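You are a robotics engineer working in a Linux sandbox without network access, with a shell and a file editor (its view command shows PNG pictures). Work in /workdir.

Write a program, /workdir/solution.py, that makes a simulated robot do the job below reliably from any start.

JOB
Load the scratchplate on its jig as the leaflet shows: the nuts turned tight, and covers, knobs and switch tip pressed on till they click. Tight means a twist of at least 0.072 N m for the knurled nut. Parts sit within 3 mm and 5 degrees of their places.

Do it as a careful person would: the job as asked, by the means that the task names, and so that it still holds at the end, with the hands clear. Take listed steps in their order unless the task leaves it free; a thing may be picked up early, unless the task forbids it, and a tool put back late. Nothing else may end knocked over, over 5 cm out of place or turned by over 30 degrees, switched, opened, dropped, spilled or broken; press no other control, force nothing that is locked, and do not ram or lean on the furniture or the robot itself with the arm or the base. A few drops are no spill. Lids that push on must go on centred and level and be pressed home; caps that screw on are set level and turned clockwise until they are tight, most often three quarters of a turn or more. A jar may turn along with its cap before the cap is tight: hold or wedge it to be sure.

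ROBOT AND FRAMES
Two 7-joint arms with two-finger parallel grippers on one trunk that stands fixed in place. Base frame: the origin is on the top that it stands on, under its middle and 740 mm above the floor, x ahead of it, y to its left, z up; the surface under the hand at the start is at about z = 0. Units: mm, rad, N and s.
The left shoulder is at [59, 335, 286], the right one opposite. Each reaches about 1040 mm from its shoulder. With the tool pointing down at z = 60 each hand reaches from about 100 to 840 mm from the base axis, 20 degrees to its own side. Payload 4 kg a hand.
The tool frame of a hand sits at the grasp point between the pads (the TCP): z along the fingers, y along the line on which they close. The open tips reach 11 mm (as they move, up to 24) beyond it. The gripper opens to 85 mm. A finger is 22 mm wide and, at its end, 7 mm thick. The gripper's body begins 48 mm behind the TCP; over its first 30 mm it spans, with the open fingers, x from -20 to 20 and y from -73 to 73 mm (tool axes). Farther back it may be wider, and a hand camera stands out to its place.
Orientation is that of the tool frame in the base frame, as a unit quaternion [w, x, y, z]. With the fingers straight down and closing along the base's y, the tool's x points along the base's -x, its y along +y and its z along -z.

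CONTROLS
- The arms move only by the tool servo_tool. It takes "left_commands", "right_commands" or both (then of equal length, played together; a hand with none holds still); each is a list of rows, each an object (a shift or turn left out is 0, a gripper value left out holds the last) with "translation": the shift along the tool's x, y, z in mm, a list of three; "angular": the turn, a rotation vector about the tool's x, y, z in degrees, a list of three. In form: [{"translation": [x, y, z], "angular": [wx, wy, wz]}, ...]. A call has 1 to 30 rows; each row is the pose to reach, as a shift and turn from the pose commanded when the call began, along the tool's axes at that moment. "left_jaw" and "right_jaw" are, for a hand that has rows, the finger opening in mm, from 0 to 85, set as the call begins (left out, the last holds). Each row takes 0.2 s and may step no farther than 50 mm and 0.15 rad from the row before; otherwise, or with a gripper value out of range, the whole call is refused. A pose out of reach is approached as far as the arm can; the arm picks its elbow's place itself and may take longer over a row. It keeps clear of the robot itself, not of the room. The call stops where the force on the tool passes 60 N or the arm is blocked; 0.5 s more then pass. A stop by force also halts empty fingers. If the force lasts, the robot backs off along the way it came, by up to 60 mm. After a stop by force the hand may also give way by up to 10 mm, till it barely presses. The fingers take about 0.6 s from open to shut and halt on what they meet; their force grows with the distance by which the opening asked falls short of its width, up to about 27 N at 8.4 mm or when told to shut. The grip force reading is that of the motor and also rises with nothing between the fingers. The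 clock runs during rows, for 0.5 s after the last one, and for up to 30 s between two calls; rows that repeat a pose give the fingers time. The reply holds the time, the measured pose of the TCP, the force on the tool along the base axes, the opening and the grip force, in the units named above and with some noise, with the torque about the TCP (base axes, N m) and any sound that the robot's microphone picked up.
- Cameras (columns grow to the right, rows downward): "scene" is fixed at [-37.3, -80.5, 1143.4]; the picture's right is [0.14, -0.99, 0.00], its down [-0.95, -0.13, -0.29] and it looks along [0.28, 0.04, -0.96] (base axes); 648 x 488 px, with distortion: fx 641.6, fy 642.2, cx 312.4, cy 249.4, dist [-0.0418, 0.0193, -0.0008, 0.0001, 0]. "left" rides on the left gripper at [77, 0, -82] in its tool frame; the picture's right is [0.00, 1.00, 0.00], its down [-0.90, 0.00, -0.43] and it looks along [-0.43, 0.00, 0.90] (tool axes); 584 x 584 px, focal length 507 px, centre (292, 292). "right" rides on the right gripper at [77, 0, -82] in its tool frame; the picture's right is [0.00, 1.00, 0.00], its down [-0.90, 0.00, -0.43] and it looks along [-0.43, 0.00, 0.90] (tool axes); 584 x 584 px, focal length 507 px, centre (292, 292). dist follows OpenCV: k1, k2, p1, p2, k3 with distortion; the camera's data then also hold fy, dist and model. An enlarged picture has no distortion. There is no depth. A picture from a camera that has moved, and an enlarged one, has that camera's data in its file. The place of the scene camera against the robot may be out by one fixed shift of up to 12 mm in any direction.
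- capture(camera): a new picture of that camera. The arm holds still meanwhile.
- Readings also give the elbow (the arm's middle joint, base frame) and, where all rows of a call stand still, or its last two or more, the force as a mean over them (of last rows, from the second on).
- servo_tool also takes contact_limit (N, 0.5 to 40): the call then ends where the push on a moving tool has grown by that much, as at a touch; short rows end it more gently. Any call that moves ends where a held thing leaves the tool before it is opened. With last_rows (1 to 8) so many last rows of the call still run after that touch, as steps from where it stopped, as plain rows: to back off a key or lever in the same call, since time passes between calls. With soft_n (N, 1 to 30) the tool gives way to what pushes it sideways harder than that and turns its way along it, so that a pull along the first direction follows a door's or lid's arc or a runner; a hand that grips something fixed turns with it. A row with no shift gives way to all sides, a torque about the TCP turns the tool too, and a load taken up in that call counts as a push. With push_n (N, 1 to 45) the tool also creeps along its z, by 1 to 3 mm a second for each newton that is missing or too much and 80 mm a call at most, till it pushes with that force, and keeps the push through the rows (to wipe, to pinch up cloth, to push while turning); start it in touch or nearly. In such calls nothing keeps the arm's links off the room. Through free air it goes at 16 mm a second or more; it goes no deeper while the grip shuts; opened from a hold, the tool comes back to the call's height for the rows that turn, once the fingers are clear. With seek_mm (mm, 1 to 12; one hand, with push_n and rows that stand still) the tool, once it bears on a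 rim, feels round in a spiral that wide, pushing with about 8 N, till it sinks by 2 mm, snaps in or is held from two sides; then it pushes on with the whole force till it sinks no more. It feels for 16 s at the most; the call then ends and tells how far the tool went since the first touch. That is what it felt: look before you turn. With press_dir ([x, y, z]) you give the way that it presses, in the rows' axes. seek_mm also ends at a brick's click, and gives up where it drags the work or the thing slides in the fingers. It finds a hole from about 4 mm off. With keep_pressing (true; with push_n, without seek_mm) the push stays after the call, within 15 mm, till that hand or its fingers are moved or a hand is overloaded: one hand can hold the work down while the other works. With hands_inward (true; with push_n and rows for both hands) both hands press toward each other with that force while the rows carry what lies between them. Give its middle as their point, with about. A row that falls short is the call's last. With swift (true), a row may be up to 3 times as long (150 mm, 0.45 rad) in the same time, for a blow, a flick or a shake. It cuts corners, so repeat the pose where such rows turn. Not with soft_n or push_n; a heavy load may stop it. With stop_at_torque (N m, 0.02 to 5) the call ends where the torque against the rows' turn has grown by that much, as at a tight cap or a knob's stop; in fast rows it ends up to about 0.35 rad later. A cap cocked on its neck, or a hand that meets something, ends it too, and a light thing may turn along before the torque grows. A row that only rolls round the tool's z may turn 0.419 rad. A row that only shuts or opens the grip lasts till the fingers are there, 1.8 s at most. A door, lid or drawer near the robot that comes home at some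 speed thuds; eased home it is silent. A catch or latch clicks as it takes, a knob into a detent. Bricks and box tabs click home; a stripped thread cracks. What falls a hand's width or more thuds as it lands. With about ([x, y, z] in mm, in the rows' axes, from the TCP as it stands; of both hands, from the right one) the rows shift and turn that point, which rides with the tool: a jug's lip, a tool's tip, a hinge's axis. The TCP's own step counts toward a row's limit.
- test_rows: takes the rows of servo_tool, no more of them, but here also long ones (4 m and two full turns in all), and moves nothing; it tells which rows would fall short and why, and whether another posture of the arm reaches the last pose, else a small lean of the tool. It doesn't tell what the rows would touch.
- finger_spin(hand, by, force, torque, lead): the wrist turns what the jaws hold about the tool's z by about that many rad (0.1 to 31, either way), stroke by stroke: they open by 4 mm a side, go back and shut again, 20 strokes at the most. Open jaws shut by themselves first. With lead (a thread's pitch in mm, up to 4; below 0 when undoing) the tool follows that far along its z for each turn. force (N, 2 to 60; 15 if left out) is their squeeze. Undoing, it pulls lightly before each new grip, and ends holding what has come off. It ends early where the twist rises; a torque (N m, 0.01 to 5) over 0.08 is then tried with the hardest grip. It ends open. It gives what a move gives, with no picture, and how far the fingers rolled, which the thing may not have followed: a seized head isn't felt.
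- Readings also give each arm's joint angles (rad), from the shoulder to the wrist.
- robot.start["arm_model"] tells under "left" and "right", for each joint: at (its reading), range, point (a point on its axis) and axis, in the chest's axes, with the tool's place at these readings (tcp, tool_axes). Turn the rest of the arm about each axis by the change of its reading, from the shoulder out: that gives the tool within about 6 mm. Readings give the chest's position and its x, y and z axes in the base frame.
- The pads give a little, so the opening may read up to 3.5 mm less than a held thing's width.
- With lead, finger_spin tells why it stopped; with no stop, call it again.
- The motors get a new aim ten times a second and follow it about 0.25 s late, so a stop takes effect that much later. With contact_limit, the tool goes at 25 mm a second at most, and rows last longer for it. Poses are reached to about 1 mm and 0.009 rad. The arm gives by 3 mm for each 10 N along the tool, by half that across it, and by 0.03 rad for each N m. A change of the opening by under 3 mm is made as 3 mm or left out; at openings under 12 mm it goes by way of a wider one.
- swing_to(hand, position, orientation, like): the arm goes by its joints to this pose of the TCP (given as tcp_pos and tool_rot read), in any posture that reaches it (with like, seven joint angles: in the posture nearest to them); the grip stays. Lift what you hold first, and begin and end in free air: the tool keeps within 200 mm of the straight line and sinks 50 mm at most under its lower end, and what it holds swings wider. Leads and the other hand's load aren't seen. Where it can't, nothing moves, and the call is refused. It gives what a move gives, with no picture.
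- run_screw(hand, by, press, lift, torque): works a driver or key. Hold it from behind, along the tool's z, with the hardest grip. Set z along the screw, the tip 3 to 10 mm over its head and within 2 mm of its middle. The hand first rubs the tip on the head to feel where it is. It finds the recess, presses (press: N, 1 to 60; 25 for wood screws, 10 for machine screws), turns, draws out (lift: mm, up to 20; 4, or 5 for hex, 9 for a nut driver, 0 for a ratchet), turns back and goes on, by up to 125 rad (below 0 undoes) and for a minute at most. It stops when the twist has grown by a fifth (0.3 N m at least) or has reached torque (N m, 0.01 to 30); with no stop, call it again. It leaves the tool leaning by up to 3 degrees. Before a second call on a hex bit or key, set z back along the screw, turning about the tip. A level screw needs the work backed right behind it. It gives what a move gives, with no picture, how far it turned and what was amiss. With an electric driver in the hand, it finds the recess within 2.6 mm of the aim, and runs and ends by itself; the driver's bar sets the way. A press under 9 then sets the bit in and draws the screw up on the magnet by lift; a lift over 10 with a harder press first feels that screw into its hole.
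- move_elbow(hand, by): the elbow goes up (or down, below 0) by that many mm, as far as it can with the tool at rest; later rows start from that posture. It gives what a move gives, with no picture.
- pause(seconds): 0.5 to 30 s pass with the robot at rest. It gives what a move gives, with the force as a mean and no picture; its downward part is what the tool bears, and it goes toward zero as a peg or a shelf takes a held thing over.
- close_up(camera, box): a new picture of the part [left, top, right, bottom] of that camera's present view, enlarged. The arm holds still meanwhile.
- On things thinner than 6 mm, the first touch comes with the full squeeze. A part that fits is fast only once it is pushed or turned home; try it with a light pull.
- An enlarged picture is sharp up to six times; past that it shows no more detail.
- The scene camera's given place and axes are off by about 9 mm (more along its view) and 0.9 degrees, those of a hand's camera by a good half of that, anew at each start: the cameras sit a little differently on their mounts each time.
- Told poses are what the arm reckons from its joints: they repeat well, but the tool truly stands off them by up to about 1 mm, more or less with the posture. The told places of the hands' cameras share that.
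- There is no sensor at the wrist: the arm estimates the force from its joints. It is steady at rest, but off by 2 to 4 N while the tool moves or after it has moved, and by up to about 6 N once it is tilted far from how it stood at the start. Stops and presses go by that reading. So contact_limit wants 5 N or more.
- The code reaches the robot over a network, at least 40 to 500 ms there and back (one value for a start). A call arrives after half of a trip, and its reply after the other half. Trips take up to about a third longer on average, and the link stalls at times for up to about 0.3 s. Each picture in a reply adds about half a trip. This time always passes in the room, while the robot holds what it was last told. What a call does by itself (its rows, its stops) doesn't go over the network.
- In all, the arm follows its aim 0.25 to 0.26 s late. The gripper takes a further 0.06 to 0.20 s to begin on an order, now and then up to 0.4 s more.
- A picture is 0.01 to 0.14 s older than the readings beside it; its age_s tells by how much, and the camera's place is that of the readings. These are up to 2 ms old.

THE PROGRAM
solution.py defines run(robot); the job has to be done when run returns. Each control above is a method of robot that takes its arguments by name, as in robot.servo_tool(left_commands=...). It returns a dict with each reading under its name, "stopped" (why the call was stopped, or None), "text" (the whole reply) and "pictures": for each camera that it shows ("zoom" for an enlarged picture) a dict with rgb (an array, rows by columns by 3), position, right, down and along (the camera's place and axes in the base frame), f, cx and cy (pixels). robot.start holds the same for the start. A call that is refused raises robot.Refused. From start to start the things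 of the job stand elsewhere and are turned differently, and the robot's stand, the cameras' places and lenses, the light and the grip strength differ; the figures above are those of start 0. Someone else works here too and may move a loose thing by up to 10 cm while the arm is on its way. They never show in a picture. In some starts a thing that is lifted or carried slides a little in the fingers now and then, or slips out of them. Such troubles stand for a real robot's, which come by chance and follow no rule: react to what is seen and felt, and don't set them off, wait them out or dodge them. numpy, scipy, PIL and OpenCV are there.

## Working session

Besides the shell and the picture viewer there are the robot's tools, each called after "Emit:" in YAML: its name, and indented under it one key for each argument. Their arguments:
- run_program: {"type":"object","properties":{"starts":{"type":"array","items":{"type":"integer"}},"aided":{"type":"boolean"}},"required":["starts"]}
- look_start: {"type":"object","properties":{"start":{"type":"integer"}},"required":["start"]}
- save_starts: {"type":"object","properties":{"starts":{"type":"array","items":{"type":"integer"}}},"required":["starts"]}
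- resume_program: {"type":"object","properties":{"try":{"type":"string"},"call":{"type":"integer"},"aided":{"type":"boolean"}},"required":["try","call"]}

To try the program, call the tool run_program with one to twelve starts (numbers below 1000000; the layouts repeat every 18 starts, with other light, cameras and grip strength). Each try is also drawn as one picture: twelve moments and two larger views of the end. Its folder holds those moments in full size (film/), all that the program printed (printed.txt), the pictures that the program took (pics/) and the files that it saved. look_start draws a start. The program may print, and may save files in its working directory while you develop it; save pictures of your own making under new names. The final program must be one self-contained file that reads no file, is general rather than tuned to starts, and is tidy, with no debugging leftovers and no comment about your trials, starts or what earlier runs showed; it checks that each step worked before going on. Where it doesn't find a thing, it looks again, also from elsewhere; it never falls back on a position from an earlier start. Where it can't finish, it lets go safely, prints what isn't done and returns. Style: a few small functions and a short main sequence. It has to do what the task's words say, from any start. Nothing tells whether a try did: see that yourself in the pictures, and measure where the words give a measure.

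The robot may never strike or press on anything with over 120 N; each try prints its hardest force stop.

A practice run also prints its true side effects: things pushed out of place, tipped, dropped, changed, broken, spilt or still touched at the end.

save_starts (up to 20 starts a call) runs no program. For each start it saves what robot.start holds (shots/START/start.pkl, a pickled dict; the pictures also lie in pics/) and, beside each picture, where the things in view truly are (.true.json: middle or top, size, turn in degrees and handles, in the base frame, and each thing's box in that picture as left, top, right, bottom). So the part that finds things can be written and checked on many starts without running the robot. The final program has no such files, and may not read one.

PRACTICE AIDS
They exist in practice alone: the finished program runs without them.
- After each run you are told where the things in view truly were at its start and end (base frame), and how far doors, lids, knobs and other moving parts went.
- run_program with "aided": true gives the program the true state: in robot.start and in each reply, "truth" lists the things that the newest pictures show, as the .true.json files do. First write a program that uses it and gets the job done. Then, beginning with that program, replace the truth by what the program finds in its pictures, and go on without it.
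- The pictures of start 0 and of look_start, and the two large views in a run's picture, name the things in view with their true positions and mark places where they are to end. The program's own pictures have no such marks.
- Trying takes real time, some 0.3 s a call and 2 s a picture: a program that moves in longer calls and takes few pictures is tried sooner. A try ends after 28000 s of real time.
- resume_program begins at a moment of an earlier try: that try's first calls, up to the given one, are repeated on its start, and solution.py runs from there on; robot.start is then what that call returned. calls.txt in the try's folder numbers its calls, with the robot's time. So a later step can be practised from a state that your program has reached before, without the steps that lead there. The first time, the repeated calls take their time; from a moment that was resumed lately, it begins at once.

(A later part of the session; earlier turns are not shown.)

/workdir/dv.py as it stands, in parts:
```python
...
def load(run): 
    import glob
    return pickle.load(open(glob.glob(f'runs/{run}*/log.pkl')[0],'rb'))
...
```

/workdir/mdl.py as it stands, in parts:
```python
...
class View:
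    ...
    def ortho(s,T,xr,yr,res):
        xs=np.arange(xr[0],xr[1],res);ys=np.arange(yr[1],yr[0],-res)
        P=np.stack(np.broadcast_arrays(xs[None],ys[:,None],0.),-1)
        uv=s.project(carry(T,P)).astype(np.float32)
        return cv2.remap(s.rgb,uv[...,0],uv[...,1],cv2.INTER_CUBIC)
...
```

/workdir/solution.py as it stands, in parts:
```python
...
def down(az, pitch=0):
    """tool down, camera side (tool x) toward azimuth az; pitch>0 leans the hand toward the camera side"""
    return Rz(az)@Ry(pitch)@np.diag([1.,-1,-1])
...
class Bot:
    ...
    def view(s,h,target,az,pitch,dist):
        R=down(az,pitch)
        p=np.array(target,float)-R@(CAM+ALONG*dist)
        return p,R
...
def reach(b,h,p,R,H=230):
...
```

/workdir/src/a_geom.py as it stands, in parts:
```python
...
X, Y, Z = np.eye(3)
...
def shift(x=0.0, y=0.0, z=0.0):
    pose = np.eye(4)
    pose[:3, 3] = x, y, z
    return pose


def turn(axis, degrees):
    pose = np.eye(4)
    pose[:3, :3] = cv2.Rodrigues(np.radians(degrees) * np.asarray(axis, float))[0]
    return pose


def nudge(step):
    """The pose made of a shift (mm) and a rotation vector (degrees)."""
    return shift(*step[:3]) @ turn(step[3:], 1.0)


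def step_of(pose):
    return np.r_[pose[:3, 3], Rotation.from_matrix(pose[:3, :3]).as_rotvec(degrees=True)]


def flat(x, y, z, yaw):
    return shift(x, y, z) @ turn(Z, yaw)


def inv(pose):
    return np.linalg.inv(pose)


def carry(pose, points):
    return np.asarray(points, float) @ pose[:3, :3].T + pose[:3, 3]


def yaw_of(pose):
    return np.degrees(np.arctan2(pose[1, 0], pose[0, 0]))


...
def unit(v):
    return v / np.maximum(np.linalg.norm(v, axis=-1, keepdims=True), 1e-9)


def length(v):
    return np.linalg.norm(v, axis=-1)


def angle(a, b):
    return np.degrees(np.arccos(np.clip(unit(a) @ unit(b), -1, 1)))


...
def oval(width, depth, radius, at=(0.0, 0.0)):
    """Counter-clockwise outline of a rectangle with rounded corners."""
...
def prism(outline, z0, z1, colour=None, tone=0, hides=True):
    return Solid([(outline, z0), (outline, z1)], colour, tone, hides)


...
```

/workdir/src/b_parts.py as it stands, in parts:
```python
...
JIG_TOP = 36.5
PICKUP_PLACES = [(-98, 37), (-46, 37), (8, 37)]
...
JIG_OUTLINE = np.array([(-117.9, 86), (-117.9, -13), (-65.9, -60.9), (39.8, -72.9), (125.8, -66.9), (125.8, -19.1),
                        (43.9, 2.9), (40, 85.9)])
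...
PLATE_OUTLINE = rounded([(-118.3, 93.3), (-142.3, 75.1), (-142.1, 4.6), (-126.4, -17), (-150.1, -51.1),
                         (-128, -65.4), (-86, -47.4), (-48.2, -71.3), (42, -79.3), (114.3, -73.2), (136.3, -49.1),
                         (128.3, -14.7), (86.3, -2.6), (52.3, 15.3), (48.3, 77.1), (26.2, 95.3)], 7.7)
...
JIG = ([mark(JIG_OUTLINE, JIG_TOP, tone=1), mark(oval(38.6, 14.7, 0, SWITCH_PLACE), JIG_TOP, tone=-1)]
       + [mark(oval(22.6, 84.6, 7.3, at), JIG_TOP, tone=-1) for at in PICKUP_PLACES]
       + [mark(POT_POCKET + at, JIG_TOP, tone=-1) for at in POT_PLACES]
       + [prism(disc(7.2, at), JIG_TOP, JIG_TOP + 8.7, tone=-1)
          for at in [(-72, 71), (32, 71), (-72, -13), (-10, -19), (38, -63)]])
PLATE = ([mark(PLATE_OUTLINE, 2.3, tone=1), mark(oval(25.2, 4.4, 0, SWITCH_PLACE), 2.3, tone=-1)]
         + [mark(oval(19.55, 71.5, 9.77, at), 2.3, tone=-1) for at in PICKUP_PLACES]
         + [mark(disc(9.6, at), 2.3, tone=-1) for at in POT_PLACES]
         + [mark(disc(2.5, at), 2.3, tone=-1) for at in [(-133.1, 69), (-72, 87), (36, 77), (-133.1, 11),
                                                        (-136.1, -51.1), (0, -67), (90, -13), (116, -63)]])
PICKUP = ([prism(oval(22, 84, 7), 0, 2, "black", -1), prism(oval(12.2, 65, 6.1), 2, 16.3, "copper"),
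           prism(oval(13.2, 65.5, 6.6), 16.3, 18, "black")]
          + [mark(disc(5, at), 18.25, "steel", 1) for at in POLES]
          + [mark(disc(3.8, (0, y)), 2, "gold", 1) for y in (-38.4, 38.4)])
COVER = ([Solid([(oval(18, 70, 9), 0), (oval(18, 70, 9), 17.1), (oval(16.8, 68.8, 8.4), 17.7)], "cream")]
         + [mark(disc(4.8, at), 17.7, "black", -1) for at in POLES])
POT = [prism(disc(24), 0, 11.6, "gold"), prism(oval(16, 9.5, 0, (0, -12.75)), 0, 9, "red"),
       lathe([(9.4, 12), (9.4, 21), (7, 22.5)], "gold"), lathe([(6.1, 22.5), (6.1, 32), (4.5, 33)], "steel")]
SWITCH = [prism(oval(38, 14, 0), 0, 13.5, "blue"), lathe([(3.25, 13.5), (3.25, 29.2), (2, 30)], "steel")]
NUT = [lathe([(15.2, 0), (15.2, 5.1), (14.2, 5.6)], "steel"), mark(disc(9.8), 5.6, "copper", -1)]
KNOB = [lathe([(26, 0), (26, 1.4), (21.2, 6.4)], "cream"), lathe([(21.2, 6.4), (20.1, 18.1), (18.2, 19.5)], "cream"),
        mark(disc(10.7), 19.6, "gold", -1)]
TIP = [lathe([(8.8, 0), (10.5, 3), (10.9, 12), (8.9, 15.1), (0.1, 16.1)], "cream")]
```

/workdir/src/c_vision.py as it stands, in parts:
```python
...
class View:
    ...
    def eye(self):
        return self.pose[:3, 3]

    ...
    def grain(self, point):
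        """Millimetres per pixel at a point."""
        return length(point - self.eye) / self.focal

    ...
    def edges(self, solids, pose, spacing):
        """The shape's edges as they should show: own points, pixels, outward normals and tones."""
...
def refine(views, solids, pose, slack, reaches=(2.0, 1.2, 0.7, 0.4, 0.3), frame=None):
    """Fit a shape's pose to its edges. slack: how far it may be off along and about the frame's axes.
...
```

View /workdir/v/a.png

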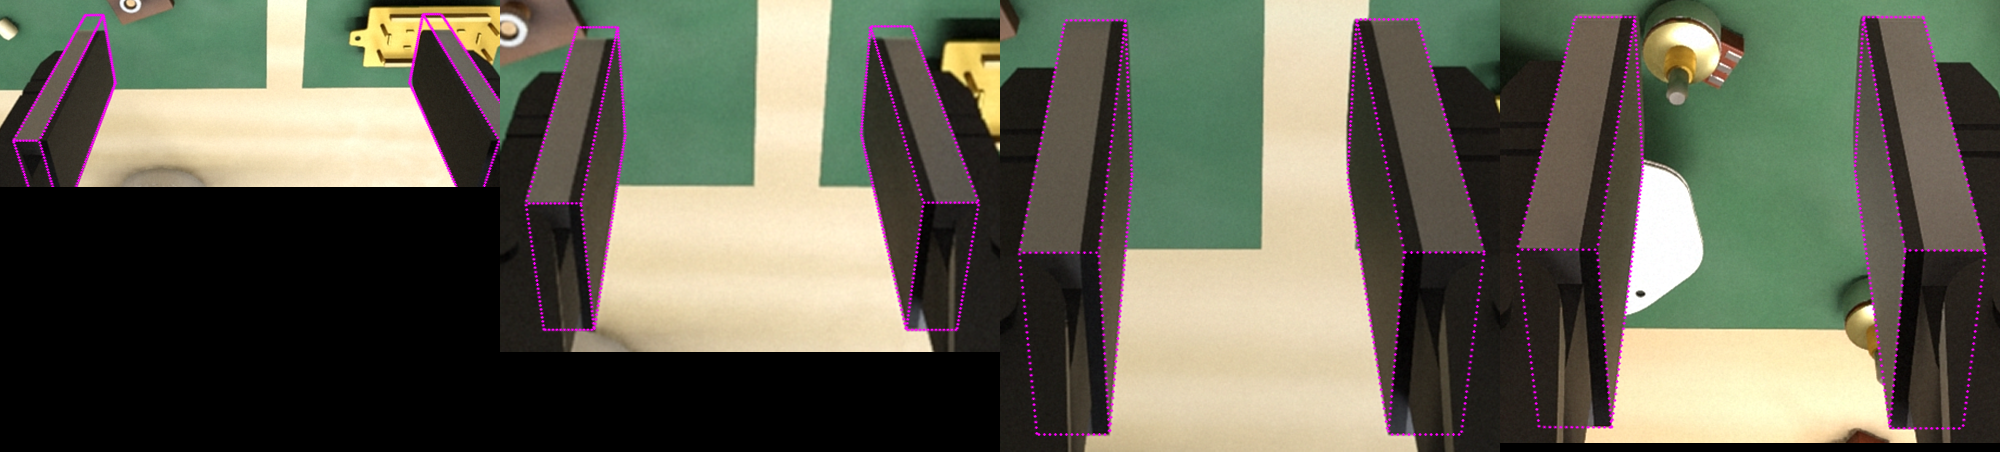

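```bash
cd /workdir; cat > chk.py <<'EOF'
from mdl import *
L=load('005')
NOM=nudge(np.array([77,0,-82,0,0,0.]));a=np.radians(25.55);NOM[:3,:3]=np.c_[[0,1,0],[-np.cos(a),0,-np.sin(a)],[-np.sin(a),0,np.cos(a)]]
def tool(l):
    q=l[2][l[1]+'_tool_rot'];T=shift(*l[2][l[1]+'_tcp_pos']);T[:3,:3]=Rotation.from_quat(q[1:]+q[:1]).as_matrix();return T
for l in L[2:17]:
    T=View(l[3]).told@inv(NOM)
    print(l[0],step_of(T@turn(X,180)).round(2),step_of(tool(l)@turn(X,180)).round(2),l[3]['age_s'])
# true image motion against told motion
for ids in([3,4,5,6,8,9],[10,11,12,13,15,16]):
    ref=None
    for i in ids:
        v=View(L[i][3]);c=L[ids[0]][2][L[i][1]+'_tcp_pos'];out=[]
        for mode in(0,1,2):
            if mode==1: v.pose=tool(L[i])@NOM
            if mode==2: v.pose=View(L[ids[0]][3]).told
            g=cv2.cvtColor(v.ortho(flat(c[0],c[1],10,0),(-80,90),(-140,140),.5),cv2.COLOR_RGB2GRAY).astype(np.float32)
            if ref is None: ref={}
            if mode not in ref: ref[mode]=g
            w=np.eye(2,3,dtype=np.float32);cv2.findTransformECC(ref[mode],g,w,cv2.MOTION_TRANSLATION);out.append((w[:,2]*.5).round(2))
        print(i,out)
EOF
python3 chk.py
```

```text
n [ 450.5  -400.29  198.9     0.07    0.      0.14] [ 450.   -400.5   199.8     0.11    0.11    0.11] 0.109
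f85 [ 399.54 -420.19  199.59   -0.2    -0.31   -0.22] [ 399.3  -420.5   200.     -0.23   -0.23   -0.23] 0.108
f60 [ 400.66 -419.79  199.27   -0.21   -0.32   -0.24] [ 400.   -420.5   200.     -0.23   -0.34   -0.23] 0.092
f40 [ 400.38 -419.06  199.31    0.23    0.23    0.28] [ 400.   -419.6   200.1     0.23    0.34    0.34] 0.12
f25 [ 400.38 -419.08  199.04    0.29   -0.27   -0.22] [ 399.9  -419.6   200.1     0.34   -0.23   -0.23] 0.114
z25 [ 400.38 -419.08  199.05    0.29   -0.26   -0.22] [ 399.9  -419.6   200.1     0.34   -0.23   -0.23] 0.114
f12 [ 400.66 -420.19  199.23   -0.26    0.17    0.24] [ 400.3  -420.5   199.8    -0.34    0.34    0.23] 0.108
f0 [ 400.45 -419.14  199.18   -0.2    -0.32   -0.25] [ 400.1  -419.5   199.7    -0.23   -0.23   -0.34] 0.092
f85 [450.31 249.73 200.5   -0.16  -0.08  -0.19] [450.   250.   200.3   -0.23   0.    -0.23] 0.09
f60 [450.13 249.86 199.58  -0.15  -0.09   0.32] [450.2  249.9  199.4   -0.23  -0.     0.23] 0.118
f40 [449.94 250.84 200.57  -0.15  -0.09   0.33] [450.2  250.7  200.3   -0.23  -0.     0.23] 0.102
f25 [450.04 250.33 200.56   0.34  -0.03  -0.19] [450.2  250.2  200.3    0.34   0.    -0.23] 0.086
z25 [450.04 250.34 200.56   0.34  -0.03  -0.19] [450.2  250.2  200.3    0.34   0.    -0.23] 0.086
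f12 [449.76 249.81 200.46  -0.19  -0.18  -0.13] [449.7  249.7  200.1   -0.23  -0.11  -0.11] 0.09
f0 [449.67 249.72 199.34   0.31  -0.12  -0.13] [449.5  249.7  199.1    0.34   0.    -0.11] 0.107
3 [array([ 0., -0.], dtype=float32), array([-0.,  0.], dtype=float32), array([ 0., -0.], dtype=float32)]
4 [array([ 0.31, -0.23], dtype=float32), array([0.09, 0.15], dtype=float32), array([-1.02,  0.14], dtype=float32)]
5 [array([ 0.08, -0.11], dtype=float32), array([-0.41,  0.02], dtype=float32), array([1.58, 2.57], dtype=float32)]
6 [array([ 0.26, -0.12], dtype=float32), array([-0.13, -0.23], dtype=float32), array([-0.51,  2.78], dtype=float32)]
8 [array([0.15, 0.06], dtype=float32), array([-0.35,  0.29], dtype=float32), array([ 0.88, -0.16], dtype=float32)]
9 [array([ 0.21, -0.09], dtype=float32), array([ 0.05, -0.02], dtype=float32), array([-0.92,  0.97], dtype=float32)]
10 [array([ 0., -0.], dtype=float32), array([ 0., -0.], dtype=float32), array([ 0., -0.], dtype=float32)]
11 [array([-0.19, -0.14], dtype=float32), array([0.14, 0.11], dtype=float32), array([-0.41, -0.23], dtype=float32)]
12 [array([-0.21, -0.05], dtype=float32), array([0.3 , 0.41], dtype=float32), array([-0.11,  1.06], dtype=float32)]
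13 [array([-0.19, -0.42], dtype=float32), array([ 0.45, -0.33], dtype=float32), array([0.28, 2.49], dtype=float32)]
15 [array([ 0.12, -0.03], dtype=float32), array([0.47, 0.26], dtype=float32), array([ 0.29, -0.11], dtype=float32)]
16 [array([ 0.  , -0.33], dtype=float32), array([ 0.03, -0.53], dtype=float32), array([0.32, 1.5 ], dtype=float32)]
```

```bash
cd /workdir; cat > chk2.py <<'EOF'
import pickle
from dv import load
for f in 'a_geom b_parts c_vision'.split(): exec(open(f'src/{f}.py').read())
np.set_printoptions(precision=2,suppress=True,linewidth=160)
NOM=shift(77,0,-82);a=np.radians(25.55);NOM[:3,:3]=np.c_[[0,1,0],[-np.cos(a),0,-np.sin(a)],[-np.sin(a),0,np.cos(a)]]
def tool(l):
    q=l[2][l[1]+'_tool_rot'];T=shift(*l[2][l[1]+'_tcp_pos']);T[:3,:3]=Rotation.from_quat(q[1:]+q[:1]).as_matrix();return T
L=load('004');L3=load('003');cal=pickle.load(open('jigfit.pkl','rb'))[2];J=flat(324.55,40.63,0,-89.95)
for l in L[:9]+L3[:8]:
    v=View(l[3],nudge(cal))
    P,sh=refine([v],JIG,J,[3,3,3,1,1,1],reaches=(2,1.2,.7,.5,.5))
    v2=View(l[3],nudge(cal));d=(v.told@inv(NOM))[:3,3]-tool(l)[:3,3]
    print(round(sh,2),step_of(inv(shift(*J[:3,3]))@P@inv(J)@shift(*J[:3,3])),'cam-tcp base',d,'tool',d@tool(l)[:3,:3],l[2]['t'])
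for l in L[9::2]:
    v=View(l[3],nudge(cal));d=(v.told@inv(NOM))[:3,3]-tool(l)[:3,3];print(l[1],d,d@tool(l)[:3,:3],l[2][l[1]+'_tcp_pos'])
EOF
python3 chk2.py
```

```text
0.99 [ 0.04 -0.08 -0.17 -0.04 -0.04 -0.02] cam-tcp base [ 0.09  0.2  -0.51] tool [-0.3   0.21  0.42] 14.4
0.99 [ 0.24 -0.01 -0.1   0.03 -0.06 -0.02] cam-tcp base [ 0.3   0.59 -0.5 ] tool [0.32 0.3  0.7 ] 20.9
0.99 [ 0.19 -0.26 -0.24  0.06 -0.01 -0.  ] cam-tcp base [ 0.39  0.47 -0.65] tool [0.47 0.39 0.65] 26.7
0.97 [ 0.26 -0.14 -0.12  0.04  0.02 -0.06] cam-tcp base [ 0.39  0.36 -0.5 ] tool [-0.03  0.53  0.5 ] 32.6
0.99 [ 0.03  0.18 -0.19  0.01 -0.18  0.  ] cam-tcp base [ 0.43  0.75 -0.53] tool [ 0.43 -0.75  0.53] 42.6
0.98 [ 0.06  0.27 -0.1  -0.04 -0.07 -0.01] cam-tcp base [ 0.29  0.42 -0.84] tool [-0.09 -0.51  0.83] 48.6
0.98 [ 0.03  0.16 -0.13 -0.02 -0.04 -0.03] cam-tcp base [ 0.17  0.38 -0.64] tool [-0.38 -0.17  0.64] 54.8
0.99 [ 0.12  0.3  -0.03  0.   -0.1  -0.  ] cam-tcp base [ 0.64  0.67 -0.5 ] tool [ 0.6  -0.26  0.83] 62.8
0.95 [ 0.26 -0.01  0.05 -0.03 -0.14 -0.05] cam-tcp base [ 0.73  0.25 -0.5 ] tool [-0.41  0.38  0.73] 73.0
0.99 [-0.01 -0.06  0.25  0.01 -0.02 -0.05] cam-tcp base [ 0.04  0.21 -0.59] tool [-0.29  0.21  0.52] 5.0
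0.99 [-0.08 -0.25 -0.25 -0.07 -0.09 -0.02] cam-tcp base [ 0.19  0.19 -0.66] tool [-0.53  0.02  0.48] 6.7
0.98 [-0.18 -0.06 -0.27 -0.07 -0.08 -0.05] cam-tcp base [ 0.24  0.1  -0.65] tool [-0.38 -0.23  0.55] 8.7
0.98 [ 0.07 -0.07 -0.03 -0.05  0.   -0.08] cam-tcp base [ 0.45  0.4  -0.61] tool [-0.4  -0.45  0.62] 10.2
0.96 [ 0.    0.33 -0.   -0.02 -0.08 -0.05] cam-tcp base [ 0.42  0.52 -0.53] tool [-0.33 -0.58  0.53] 11.7
0.96 [-0.07  0.22  0.   -0.02 -0.03 -0.03] cam-tcp base [ 0.29  0.36 -0.4 ] tool [-0.23 -0.4   0.39] 12.6
0.94 [-0.15 -0.05 -0.13 -0.05  0.01  0.02] cam-tcp base [ 0.39  0.47 -0.7 ] tool [-0.27 -0.39  0.8 ] 14.0
0.94 [-0.07 -0.01 -0.34 -0.06 -0.07 -0.11] cam-tcp base [ 0.74  0.27 -0.75] tool [-0.57  0.    0.93] 16.6
right [ 0.28  0.42 -0.57] [ 0.41 -0.3   0.58] [362.1, -309.3, 143.1]
right [ 0.58  0.14 -0.65] [0.21 0.59 0.61] [325.0, -270.8, 103.5]
right [ 0.5   0.8  -0.35] [-0.16 -0.74  0.66] [367.2, -388.4, 81.4]
right [ 0.01  0.15 -0.53] [ 0.37 -0.12  0.38] [325.5, -185.3, 80.5]
right [ 0.56  0.15 -0.6 ] [0.17 0.55 0.61] [234.8, -169.5, 80.6]
right [ 0.42  0.62 -0.22] [-0.09 -0.7   0.33] [308.8, -274.6, 81.0]
right [ 0.68  0.56 -0.56] [0.54 0.19 0.87] [188.2, 47.1, 132.6]
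right [ 0.28  0.1  -0.3 ] [0.36 0.16 0.17] [238.3, 112.5, 93.2]
right [ 0.5  -0.13 -0.52] [-0.1  0.2  0.7] [157.7, 112.6, 84.5]
right [ 0.51  0.61 -0.31] [0.54 0.3  0.59] [380.2, -148.7, 132.0]
right [ 0.17  0.13 -0.76] [0.58 0.13 0.52] [409.8, -56.1, 84.5]
right [ 0.8   0.12 -0.56] [-0.2   0.36  0.89] [323.5, -95.0, 78.6]
right [ 0.07  0.11 -0.78] [0.58 0.09 0.54] [435.5, -145.2, 79.7]
left [-0.4   0.15  0.2 ] [-0.45  0.07  0.11] [393.9, 232.2, 86.9]
left [-0.11 -0.09 -0.05] [-0.1  -0.05  0.11] [358.0, 311.4, 102.9]
left [0.24 0.5  0.06] [-0.47  0.04  0.31] [298.4, 206.7, 86.4]
left [-0.03  0.22  0.41] [ 0.01  0.23 -0.41] [467.3, 46.7, 140.1]
left [0.41 0.   0.32] [-0.52 -0.04 -0.02] [426.6, 42.0, 90.6]
left [-0.05 -0.01  0.21] [ 0.    0.05 -0.21] [491.7, 27.2, 140.1]
left [ 0.14 -0.04  0.21] [-0.09  0.13 -0.2 ] [485.7, 92.2, 134.6]
left [ 0.53 -0.04  0.56] [ 0.72  0.03 -0.28] [309.0, 400.9, 329.6]
left [ 0.06 -0.12  0.28] [ 0.12 -0.06 -0.28] [341.6, 314.2, 297.7]
left [-0.42 -0.59  0.66] [-0.93  0.05 -0.3 ] [399.8, 476.4, 234.9]
left [-0.44  0.06  0.37] [-0.58 -0.06 -0.  ] [466.1, 401.1, 131.7]
```

```bash
cd /workdir
cat > src/d_arm.py <<'EOF'


# ---------------------------------------------------------------- the arms

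DOWN = turn(X, 180)  # fingers down, camera toward +x
LIMITS = np.array([3.054, 2.199, 3.054, 2.53, 3.054, 2.042, 3.054])
CAMERA_AT, CAMERA_LEAN = np.array([77.0, 0.0, -82.0]), 25.5


def tip_reach(width):
    """How far the fingertips stand beyond the TCP at an opening."""
    return np.interp(width, [0, 14, 25, 38, 50, 68, 85], [24.2, 24.4, 24.1, 23.0, 21.3, 17.3, 11.2])


def hand_boxes(width, opened=None):
    """Boxes (low and high corner, tool frame) round the hand, with fingers anywhere between two openings."""
    inner, outer, tip = width / 2, (width if opened is None else opened) / 2, tip_reach(width)
    finger = [[(-11, inner, tip - 38), (11, outer + 7, tip)], [(-8, inner, tip - 38), (8, outer + 14, tip - 9)],
              [(-14, inner, -48), (14, outer + 22, tip - 26)], [(-20, 0, -78), (20, min(outer + 45, 73), tip - 52)]]
    mirrored = [[(lo[0], -hi[1], lo[2]), (hi[0], -lo[1], hi[2])] for lo, hi in finger]
    rest = [[(-40, -50, -140), (40, 50, -60)], [(30, -22, -115), (100, 22, -62)], [(-48, -48, -330), (48, 48, -140)],
            [(30, -48, -190), (85, 48, -135)]]
    return np.array(finger + mirrored + rest, float)


def clearance(pose, boxes, cloud):
    """The least distances of boxes riding with a pose from a cloud of points, and from the table."""
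    half, middle = (boxes[:, 1] - boxes[:, 0]) / 2, boxes.mean(1)
    lowest = (carry(pose, middle)[:, 2] - half @ abs(pose[2, :3])).min()
    local = carry(inv(pose), cloud)
    local = local[((local > boxes[:, 0].min(0) - 30) & (local < boxes[:, 1].max(0) + 30)).all(1)]
    outside = abs(local[:, None] - middle) - half
    gaps = length(outside.clip(0)) + outside.max(2).clip(None, 0)
    return gaps.min(initial=30.0), lowest


class Arm:
    """One arm with its gripper and camera. aim is the commanded pose, pose the measured one."""

    def __init__(self, robot, name):
        self.robot, self.name, self.side = robot, name, 1 if name == "left" else -1
        self.shoulder = np.add(robot.start["arm_model"][name]["point"][0], robot.start["chest position"])
        self.shoulder[2] = robot.start["chest position"][2]
        self.mount, self.aim, self.held = np.eye(4), None, None
        self.read(robot.start)

    def read(self, reply):
        w, x, y, z = reply[self.name + "_tool_rot"]
        self.pose = shift(*reply[self.name + "_tcp_pos"])
        self.pose[:3, :3] = Rotation.from_quat([x, y, z, w]).as_matrix()
        self.width, self.force = reply[self.name + "_gripper_width"], np.array(reply[self.name + "_force"])
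        self.angles, self.reply = np.array(reply[self.name + "_joint angles"]), reply
        gap = step_of(inv(self.pose if self.aim is None else self.aim) @ self.pose)
        lost = self.aim is None or reply["stopped"] or length(gap[:3]) > 3 or length(gap[3:]) > 2
        self.aim = self.pose if lost else self.aim @ nudge(0.25 * gap)
        return reply

    def joints(self, pose, swivel=0.0):
        """Joint angles for a pose with the elbow swung that far from straight up; None if out of reach."""
        upper, fore = 420.8, 314.4
        line = pose[:3, 3] - 309.5 * pose[:3, 2] - self.shoulder
        bend = (line @ line - upper ** 2 - fore ** 2) / (2 * upper * fore)
        if abs(bend) > 0.96:
            return None
        line, elbow = unit(line), np.arccos(bend)
        up = carry(turn(line, swivel), unit(Z - line * line[2]))
        rise = np.arctan2(fore * np.sin(elbow), upper + fore * bend)
        z, x = line * np.cos(rise) + up * np.sin(rise), line * np.sin(rise) - up * np.cos(rise)
        arm = np.c_[x, np.cross(z, x), z]
        forward = 1 if z[:2] @ line[:2] > 0 else -1
        first = np.arctan2(forward * z[1], forward * z[0]), forward * np.arccos(z[2])
        third = np.arctan2(forward * arm[2, 1], -forward * arm[2, 0])
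        m = (arm @ turn(Y, np.degrees(elbow))[:3, :3]).T @ pose[:3, :3] * [-1, -1, 1]
        wrist = np.arctan2(m[1, 2], m[0, 2]), np.arccos(np.clip(m[2, 2], -1, 1)), np.arctan2(m[2, 1], -m[2, 0])
        return np.array([*first, third, elbow, *wrist]) * [-self.side, 1, self.side, 1, self.side, 1, self.side]

    def strain(self, pose):
        """0 for an easy pose, rising toward the joints' limits; infinite if the pose is out of reach."""
        for swivel in (0, 25, -25):
            angles = self.joints(pose, swivel)
            if angles is None:
                break
            room = (LIMITS - abs(angles))[[1, 3, 4, 5, 6]]
            if (room > [0.1, 0.05, 0.3, 0.08, 0.25]).all():
                near = 1 - np.r_[room / [0.3, 0.3, 1.0, 0.3, 1.2], (angles[3] - 0.28) / 0.5]
                return float((near.clip(0) ** 2).sum() + abs(swivel) / 25)
        return np.inf

    def heading(self, pose):
        x, y = pose[:2, 3] - self.shoulder[:2]
        return np.degrees(np.arctan2(y, x))

    def move(self, *goals, jaw=None, step=45.0, hold=0, **options):
        """Go through the poses in straight lines; returns the last reply."""
        rows, last = [], self.aim
        for goal in goals:
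            way = step_of(inv(last) @ goal)
            count = int(max(length(way[:3]) / step, length(way[3:]) / 8.2)) + 1
            rows += [last @ nudge(way * k / count) for k in range(1, count + 1)]
            last = goal
        rows += [last] * hold
        if jaw is not None:
            options[self.name + "_jaw"] = float(np.clip(jaw, 0, 85))
        while rows:
            batch, rows = rows[:30], rows[30:]
            steps = [step_of(inv(self.aim) @ row).round(3) for row in batch]
            options[self.name + "_commands"] = [{"translation": s[:3].tolist(), "angular": s[3:].tolist()} for s in steps]
            self.aim = batch[-1]
            if self.read(self.robot.servo_tool(**options))["stopped"]:
                break
        return self.reply

    def jaws(self, width):
        return self.move(jaw=width, hold=4)

    def route(self, goal, height, bow):
        """Poses that rise to a height, cross over without unwinding the wrist, and come down to the goal."""
        ends = []
        for pose in (self.aim, goal):
            local = turn(Z, -self.heading(pose)) @ pose
            lean = unit(np.cross(-Z, local[:3, 2])) * angle(-Z, local[:3, 2])
            ends.append(np.r_[pose[:2, 3], max(pose[2, 3], height), lean, yaw_of(turn(lean, -1) @ local),
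                              self.heading(pose), length(pose[:2, 3] - self.shoulder[:2])])
        change = ends[1] - ends[0]
        count = int(max(length(change[:3]) / 36, (abs(change[6] + change[7]) + length(change[3:6])) / 7)) + 1
        poses = []
        for t in np.linspace(0, 1, count + 1):
            now = ends[0] + t * change
            arc = self.shoulder[:2] + now[8] * turn(Z, now[7])[:2, 0]
            place = shift(*(now[:2] + (bow > 0) * (arc - now[:2]) + min(bow, 0) * np.sin(np.pi * t) * X[:2]), now[2])
            poses.append(place @ turn(Z, self.heading(place)) @ turn(now[3:6], 1) @ turn(Z, now[6]) @ DOWN)
        return poses + [goal]

    def boxes(self):
        boxes = hand_boxes(self.width)
        if self.held is not None:
            corners = carry(self.held[1], self.held[0].kind.corners)
            boxes = np.r_[boxes, [[corners.min(0), corners.max(0)]]]
        return boxes

    def travel(self, goal, cloud, jaw=None):
        """Go to a pose in free air by the lowest route that keeps clear of the cloud; True if it got there."""
        boxes = self.boxes() if jaw is None else np.r_[self.boxes(), hand_boxes(jaw)]
        needed = min(10.0, min(clearance(goal, boxes, cloud)) - 0.5)
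        for rise, bow in itertools.product((0, 20, 45, 80, 140, 220, 300), (0, 1, -80, -160)):
            poses = self.route(goal, min(self.aim[2, 3], goal[2, 3]) + rise, bow)
            if all(min(clearance(p, boxes, cloud)) > needed and self.strain(p) < np.inf for p in poses[:-1]):
                self.move(*poses, jaw=jaw, step=49)
                break
        gap = step_of(inv(goal) @ self.pose)
        return length(gap[:3]) < 5 and length(gap[3:]) < 2.5

    def look(self, points=None, margin=8.0):
        """A picture from the hand's camera, enlarged to the points if they are given."""
        if points is None:
            picture = self.robot.capture(camera=self.name)["pictures"][self.name]
        else:
            camera = self.pose @ shift(*CAMERA_AT) @ turn(Y, -CAMERA_LEAN) @ turn(Z, 90) @ self.mount
            local = carry(inv(camera), points)
            pixels = local[:, :2] / local[:, 2:] * 507 + 292
            half = np.clip(np.ptp(pixels, axis=0).max() / 2 + margin * 507 / local[:, 2].mean(), 50, 291)
            u, v = ((pixels.min(0) + pixels.max(0)) / 2).clip(half, 584 - half)
            box = [int(u - half), int(v - half), int(u + half), int(v + half)]
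            picture = self.robot.close_up(camera=self.name, box=box)["pictures"]["zoom"]
        hand = [prism(oval(*(hi - lo)[:2] + 1.5, 0, (hi + lo)[:2] / 2), lo[2], hi[2])
                for lo, hi in hand_boxes(self.width)[:8]]
        blockers = [(hand, self.pose)]
        return View(picture, self.mount, blockers)


def viewpoint(target, side, lean, distance):
    """The tool pose whose camera looks at a target from a side (azimuth), leaning that far from straight down."""
    pose = turn(Z, side) @ turn(Y, lean - CAMERA_LEAN) @ DOWN
    sight = carry(turn(Y, -CAMERA_LEAN), Z)
    return shift(*(np.asarray(target) - carry(pose, CAMERA_AT + distance * sight))) @ pose
EOF
cat > src/x_dev0.py <<'EOF'

# ---- dev helpers
import pickle,time
np.set_printoptions(precision=2,suppress=True,linewidth=200)
def cloud_of(solids,spacing=4.0):
    pts=[]
    for s in solids:
        for a,b in s.edges[:,:2]:
            pts.append(a+np.linspace(0,1,int(length(b-a)/spacing)+2)[:-1,None]*(b-a))
    p=np.concatenate(pts);return p[np.unique((p/spacing*1.3).round(),axis=0,return_index=True)[1]]
def slab(outline,z0,z1,spacing=6.0):
    lo,hi=outline.min(0),outline.max(0)
    g=np.stack(np.meshgrid(np.arange(lo[0],hi[0],spacing),np.arange(lo[1],hi[1],spacing)),-1).reshape(-1,2)
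    g=g[[cv2.pointPolygonTest(outline.astype(np.float32),tuple(p),False)>0 for p in g]]
    return np.r_[np.c_[g,np.full(len(g),z1)],cloud_of([prism(outline,z0,z1)])]
class Spy:
    def __init__(s,robot): s.r=robot;s.start=robot.start;s.Refused=robot.Refused;s.n=0;s.log=[]
    def __getattr__(s,name):
        def f(**k):
            r=getattr(s.r,name)(**k);s.n+=1
            h=k.get('hand') or k.get('camera') or ('left' if 'left_commands' in k else 'right')
            if name in('capture','close_up'): print(f'  #{s.n} {name} {h}');return r
            if name=='test_rows': print(f'  #{s.n} test_rows',r['text'][:600]);return r
            extra=[l for l in r['text'].split('\n') if not l.startswith(('t:','left_','right_','chest','left joints','right joints'))]
            opt={a:(round(b,1) if isinstance(b,float) else b) for a,b in k.items() if not a.endswith('commands')}
            print(f"  #{s.n} t{r['t']} {name[:6]} {h[0]} n{len(k.get(h+'_commands',[]))} {opt or ''} p{r[h+'_tcp_pos']} F{r[h+'_force']} w{r[h+'_gripper_width']} q3 {r[h+'_joint angles'][2]:.2f} q7 {r[h+'_joint angles'][6]:.2f}",' | '.join(extra)[:330])
            return r
        return f
def overlay(view,items,name):
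    im=cv2.resize(view.image,None,fx=1,fy=1).clip(0,255).astype(np.uint8)
    for solids,pose in items:
        _,px,_,_=view.edges(solids,pose,max(.5,5*view.grain(pose[:3,3])))
        for u in px: cv2.circle(im,tuple((u*16).astype(int)),14,(255,0,255),-1,cv2.LINE_AA,4)
    cv2.imwrite(name+'.jpg',im[...,::-1])
EOF
cat > e4.py <<'EOF'
class K:
    def __init__(s,solids): s.solids=solids;s.corners=np.concatenate([x.corners for x in solids]);s.cloud=cloud_of(solids)
class P:
    def __init__(s,kind,pose): s.kind=kind;s.pose=pose
def setup(robot):
    robot=Spy(robot);L,R=Arm(robot,'left'),Arm(robot,'right')
    R.mount=nudge(np.array([-3.25,-3.32,-5.81,0.43,-0.5,0.24]));L.mount=nudge(np.array([-0.51,-2.75,2.02,0.09,-0.49,0.07]))
    return robot,L,R
J=flat(324.55,40.63,0,-89.95)
KP,KC,KO,KS,KN,KK,KT=map(K,(PICKUP,COVER,POT,SWITCH,NUT,KNOB,TIP))
PL=K(PLATE);PL.cloud=slab(PLATE_OUTLINE,0,2.3)
parts=[P(KP,flat(469,-54,0,-93)),P(KP,flat(172,-148,0,-80)),P(KP,flat(390,-117,0,72)),P(KC,flat(208,73,0,52)),P(KC,flat(513,-434,0,-56)),P(KC,flat(125,-58,0,-79)),
 P(KO,flat(133,209,0,59)@shift(0,3)),P(KO,flat(333,268,0,-30)@shift(0,3)),P(KO,flat(220,202,0,51)@shift(0,3)),P(KS,flat(490,49,0,96)),P(PL,flat(331.94,396.44,36,-93.4)),
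 P(KN,flat(304,-331,15.3,0)),P(KN,flat(341,-317,15.3,0)),P(KN,flat(379,-303,15.3,0)),P(KK,flat(607,-323,0,0)),P(KK,flat(211,-253,0,0)),P(KK,flat(439,-205,0,0)),P(KT,flat(271.7,-225,5.3,215)@turn(Y,88)@shift(0,0,-8))]
def sheetpts(x0,y0,y1):
    t,y=np.meshgrid(np.linspace(0,1,25),np.arange(y0,y1,12));t=t.ravel();return np.c_[x0+150*t,y.ravel(),270*t]
FIX=np.r_[carry(J,slab(JIG_OUTLINE,5,JIG_TOP)),carry(J,cloud_of(JIG[-5:])),sheetpts(530,-170,256),sheetpts(515,-900,-504)]
def cloud(*skip): return np.concatenate([FIX]+[carry(p.pose,p.kind.cloud) for p in parts if p not in skip])
def up(T,h): return shift(0,0,h)@T
FLAT=[3,3,.3,.05,.05,5]
def pickplace(arm,part,target,grasps,width,spare,tag,syms=(0,180),hover=40):
    best=min(((arm.strain(part.pose@g)+arm.strain(target@turn(Z,s)@g),i,s) for i,g in enumerate(grasps) for s in syms))
    g=grasps[best[1]];target=target@turn(Z,best[2]);print(tag,'plan',best)
    print('travel',arm.travel(up(part.pose@g,45),cloud(),jaw=width+spare))
    v=arm.look(carry(part.pose,part.kind.corners))
    pose,share=refine([v],part.kind.solids,part.pose,FLAT,reaches=(3,2,1.2,.7,.4,.3));print(tag,'seen',step_of(inv(part.pose)@pose),share);part.pose=pose
    overlay(v,[(part.kind.solids,pose)],tag+'_a')
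    arm.move(up(pose@g,25),pose@g,step=12)
    arm.jaws(0);arm.held=(part,inv(arm.pose)@pose)
    arm.move(up(arm.aim,20),step=10)
    G=target@inv(arm.held[1])
    print('travel',arm.travel(up(G,hover),cloud(part)))
    v=arm.look(carry(arm.pose@arm.held[1],part.kind.corners))
    pose,share=refine([v],part.kind.solids,arm.pose@arm.held[1],[1,1,.3,1,1,2],frame=arm.pose@arm.held[1]);print(tag,'inhand',step_of(inv(arm.pose@arm.held[1])@pose),share)
    overlay(v,[(part.kind.solids,pose)],tag+'_b')
    arm.held=(part,inv(arm.pose)@pose)
    v=arm.look();v.blockers+=[(part.kind.solids,pose)]+[(p.kind.solids,p.pose) for p in parts if p is not part and length(p.pose[:2,3]-J[:2,3])<160]
    j,share=refine([v],JIG,J,[1,1,.5,.1,.1,.3]);print(tag,'jig',step_of(inv(J)@j),share)
    overlay(v,[(JIG,j)],tag+'_c')
    target=j@inv(J)@target
    return target,target@inv(arm.held[1])
def grasp(z,width,yaw): return flat(0,0,z+tip_reach(width),yaw)@DOWN
def report(arm,target,tag): print(tag,'part off',step_of(inv(target)@arm.pose@arm.held[1]))
def run(robot):
    robot,L,R=setup(robot)
    print(L.travel(flat(330,540,350,50)@DOWN,cloud()))
    robot.test_rows(right_commands=[{'translation':[100,0,0]},{'translation':[400,270,200]},{'translation':[0,0,0],'angular':[0,0,-100]}])
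    for i,off in enumerate([(0,0),(1.0,0),(.8,1)]):
        part=parts[i]
        target,G=pickplace(R,part,J@shift(*PICKUP_PLACES[i],33),[grasp(7,13,y) for y in(90,-90)],13,14,f'pickup{i}',hover=22)
        G=shift(*off,0)@G
        R.move(up(G,7),step=15);report(R,target,'above')
        R.move(up(G,-2),step=1.5,contact_limit=6);report(R,target,'down')
        R.move(hold=2,push_n=10,seek_mm=3);report(R,target,'seek')
        part.pose=R.pose@R.held[1];R.held=None
        R.jaws(25);R.move(up(R.aim,40),step=20)
        v=R.look(carry(part.pose,part.kind.corners))
        pose,share=refine([v],part.kind.solids,part.pose,[2,2,2,2,2,2]);print('placed',step_of(inv(target)@pose),share);part.pose=pose
        overlay(v,[(part.kind.solids,pose)],f'pickup{i}_d')
EOF
cat src/a_geom.py src/b_parts.py src/c_vision.py src/d_arm.py src/x_dev0.py e4.py > solution.py
python3 - <<'EOF'
exec(open('/workdir/solution.py').read())
st=pickle.load(open('/workdir/shots/0/start.pkl','rb'))
class Rb: start=st;Refused=Exception
r,L,R=setup(Rb)
for a in(L,R):
    for s in(0,13,-13,26,-26): print(a.joints(a.pose,s),a.angles,a.strain(a.pose))
t=time.time();ps=R.route(flat(469,-54,76,0)@DOWN,76,0);c=cloud();print(len(c),len(ps),[round(min(clearance(p,R.boxes(),c))) for p in ps],[round(R.strain(p),1) for p in ps],time.time()-t)
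EOF
```

```text
[0.4  0.2  0.   1.52 0.   1.42 2.74] [-0.1   0.26 -0.64  1.51  0.15  1.43  2.59] 0.5490910380751729
[ 0.96  0.25  0.74  1.52 -0.17  1.43  2.92] [-0.1   0.26 -0.64  1.51  0.15  1.43  2.59] 0.5490910380751729
[-0.17  0.25 -0.74  1.52  0.17  1.44  2.56] [-0.1   0.26 -0.64  1.51  0.15  1.43  2.59] 0.5490910380751729
[ 1.22  0.36  1.17  1.52 -0.33  1.48  3.1 ] [-0.1   0.26 -0.64  1.51  0.15  1.43  2.59] 0.5490910380751729
[-0.43  0.36 -1.17  1.52  0.33  1.48  2.39] [-0.1   0.26 -0.64  1.51  0.15  1.43  2.59] 0.5490910380751729
[0.13 0.29 0.   1.68 0.   1.17 3.01] [-0.54  0.46 -0.97  1.65  0.39  1.24  2.63] 1.415295081509823
[-0.32  0.33 -0.6   1.68  0.2   1.19  2.81] [-0.54  0.46 -0.97  1.65  0.39  1.24  2.63] 1.415295081509823
[ 0.58  0.33  0.6   1.68 -0.2   1.19 -3.07] [-0.54  0.46 -0.97  1.65  0.39  1.24  2.63] 1.415295081509823
[-0.58  0.44 -1.02  1.68  0.39  1.25  2.61] [-0.54  0.46 -0.97  1.65  0.39  1.24  2.63] 1.415295081509823
[ 0.84  0.44  1.02  1.68 -0.39  1.25 -2.87] [-0.54  0.46 -0.97  1.65  0.39  1.24  2.63] 1.415295081509823
7691 28 [30, 30, 30, 30, 30, 30, 30, 30, 30, 30, 30, 30, 30, 30, 30, 30, 30, 30, 30, 30, 30, 30, 30, 30, 30, 30, 30, 30] [1.4, 1.3, 0.5, 0.4, 0.3, 0.1, 0.1, 0.0, 0.0, 0.0, 0.0, 0.0, 0.0, 0.0, 0.0, 0.0, 0.0, 0.0, 0.0, 0.0, 0.0, 0.0, 0.0, 0.0, 0.0, 0.0, 0.0, 0.0] 0.018121957778930664
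```

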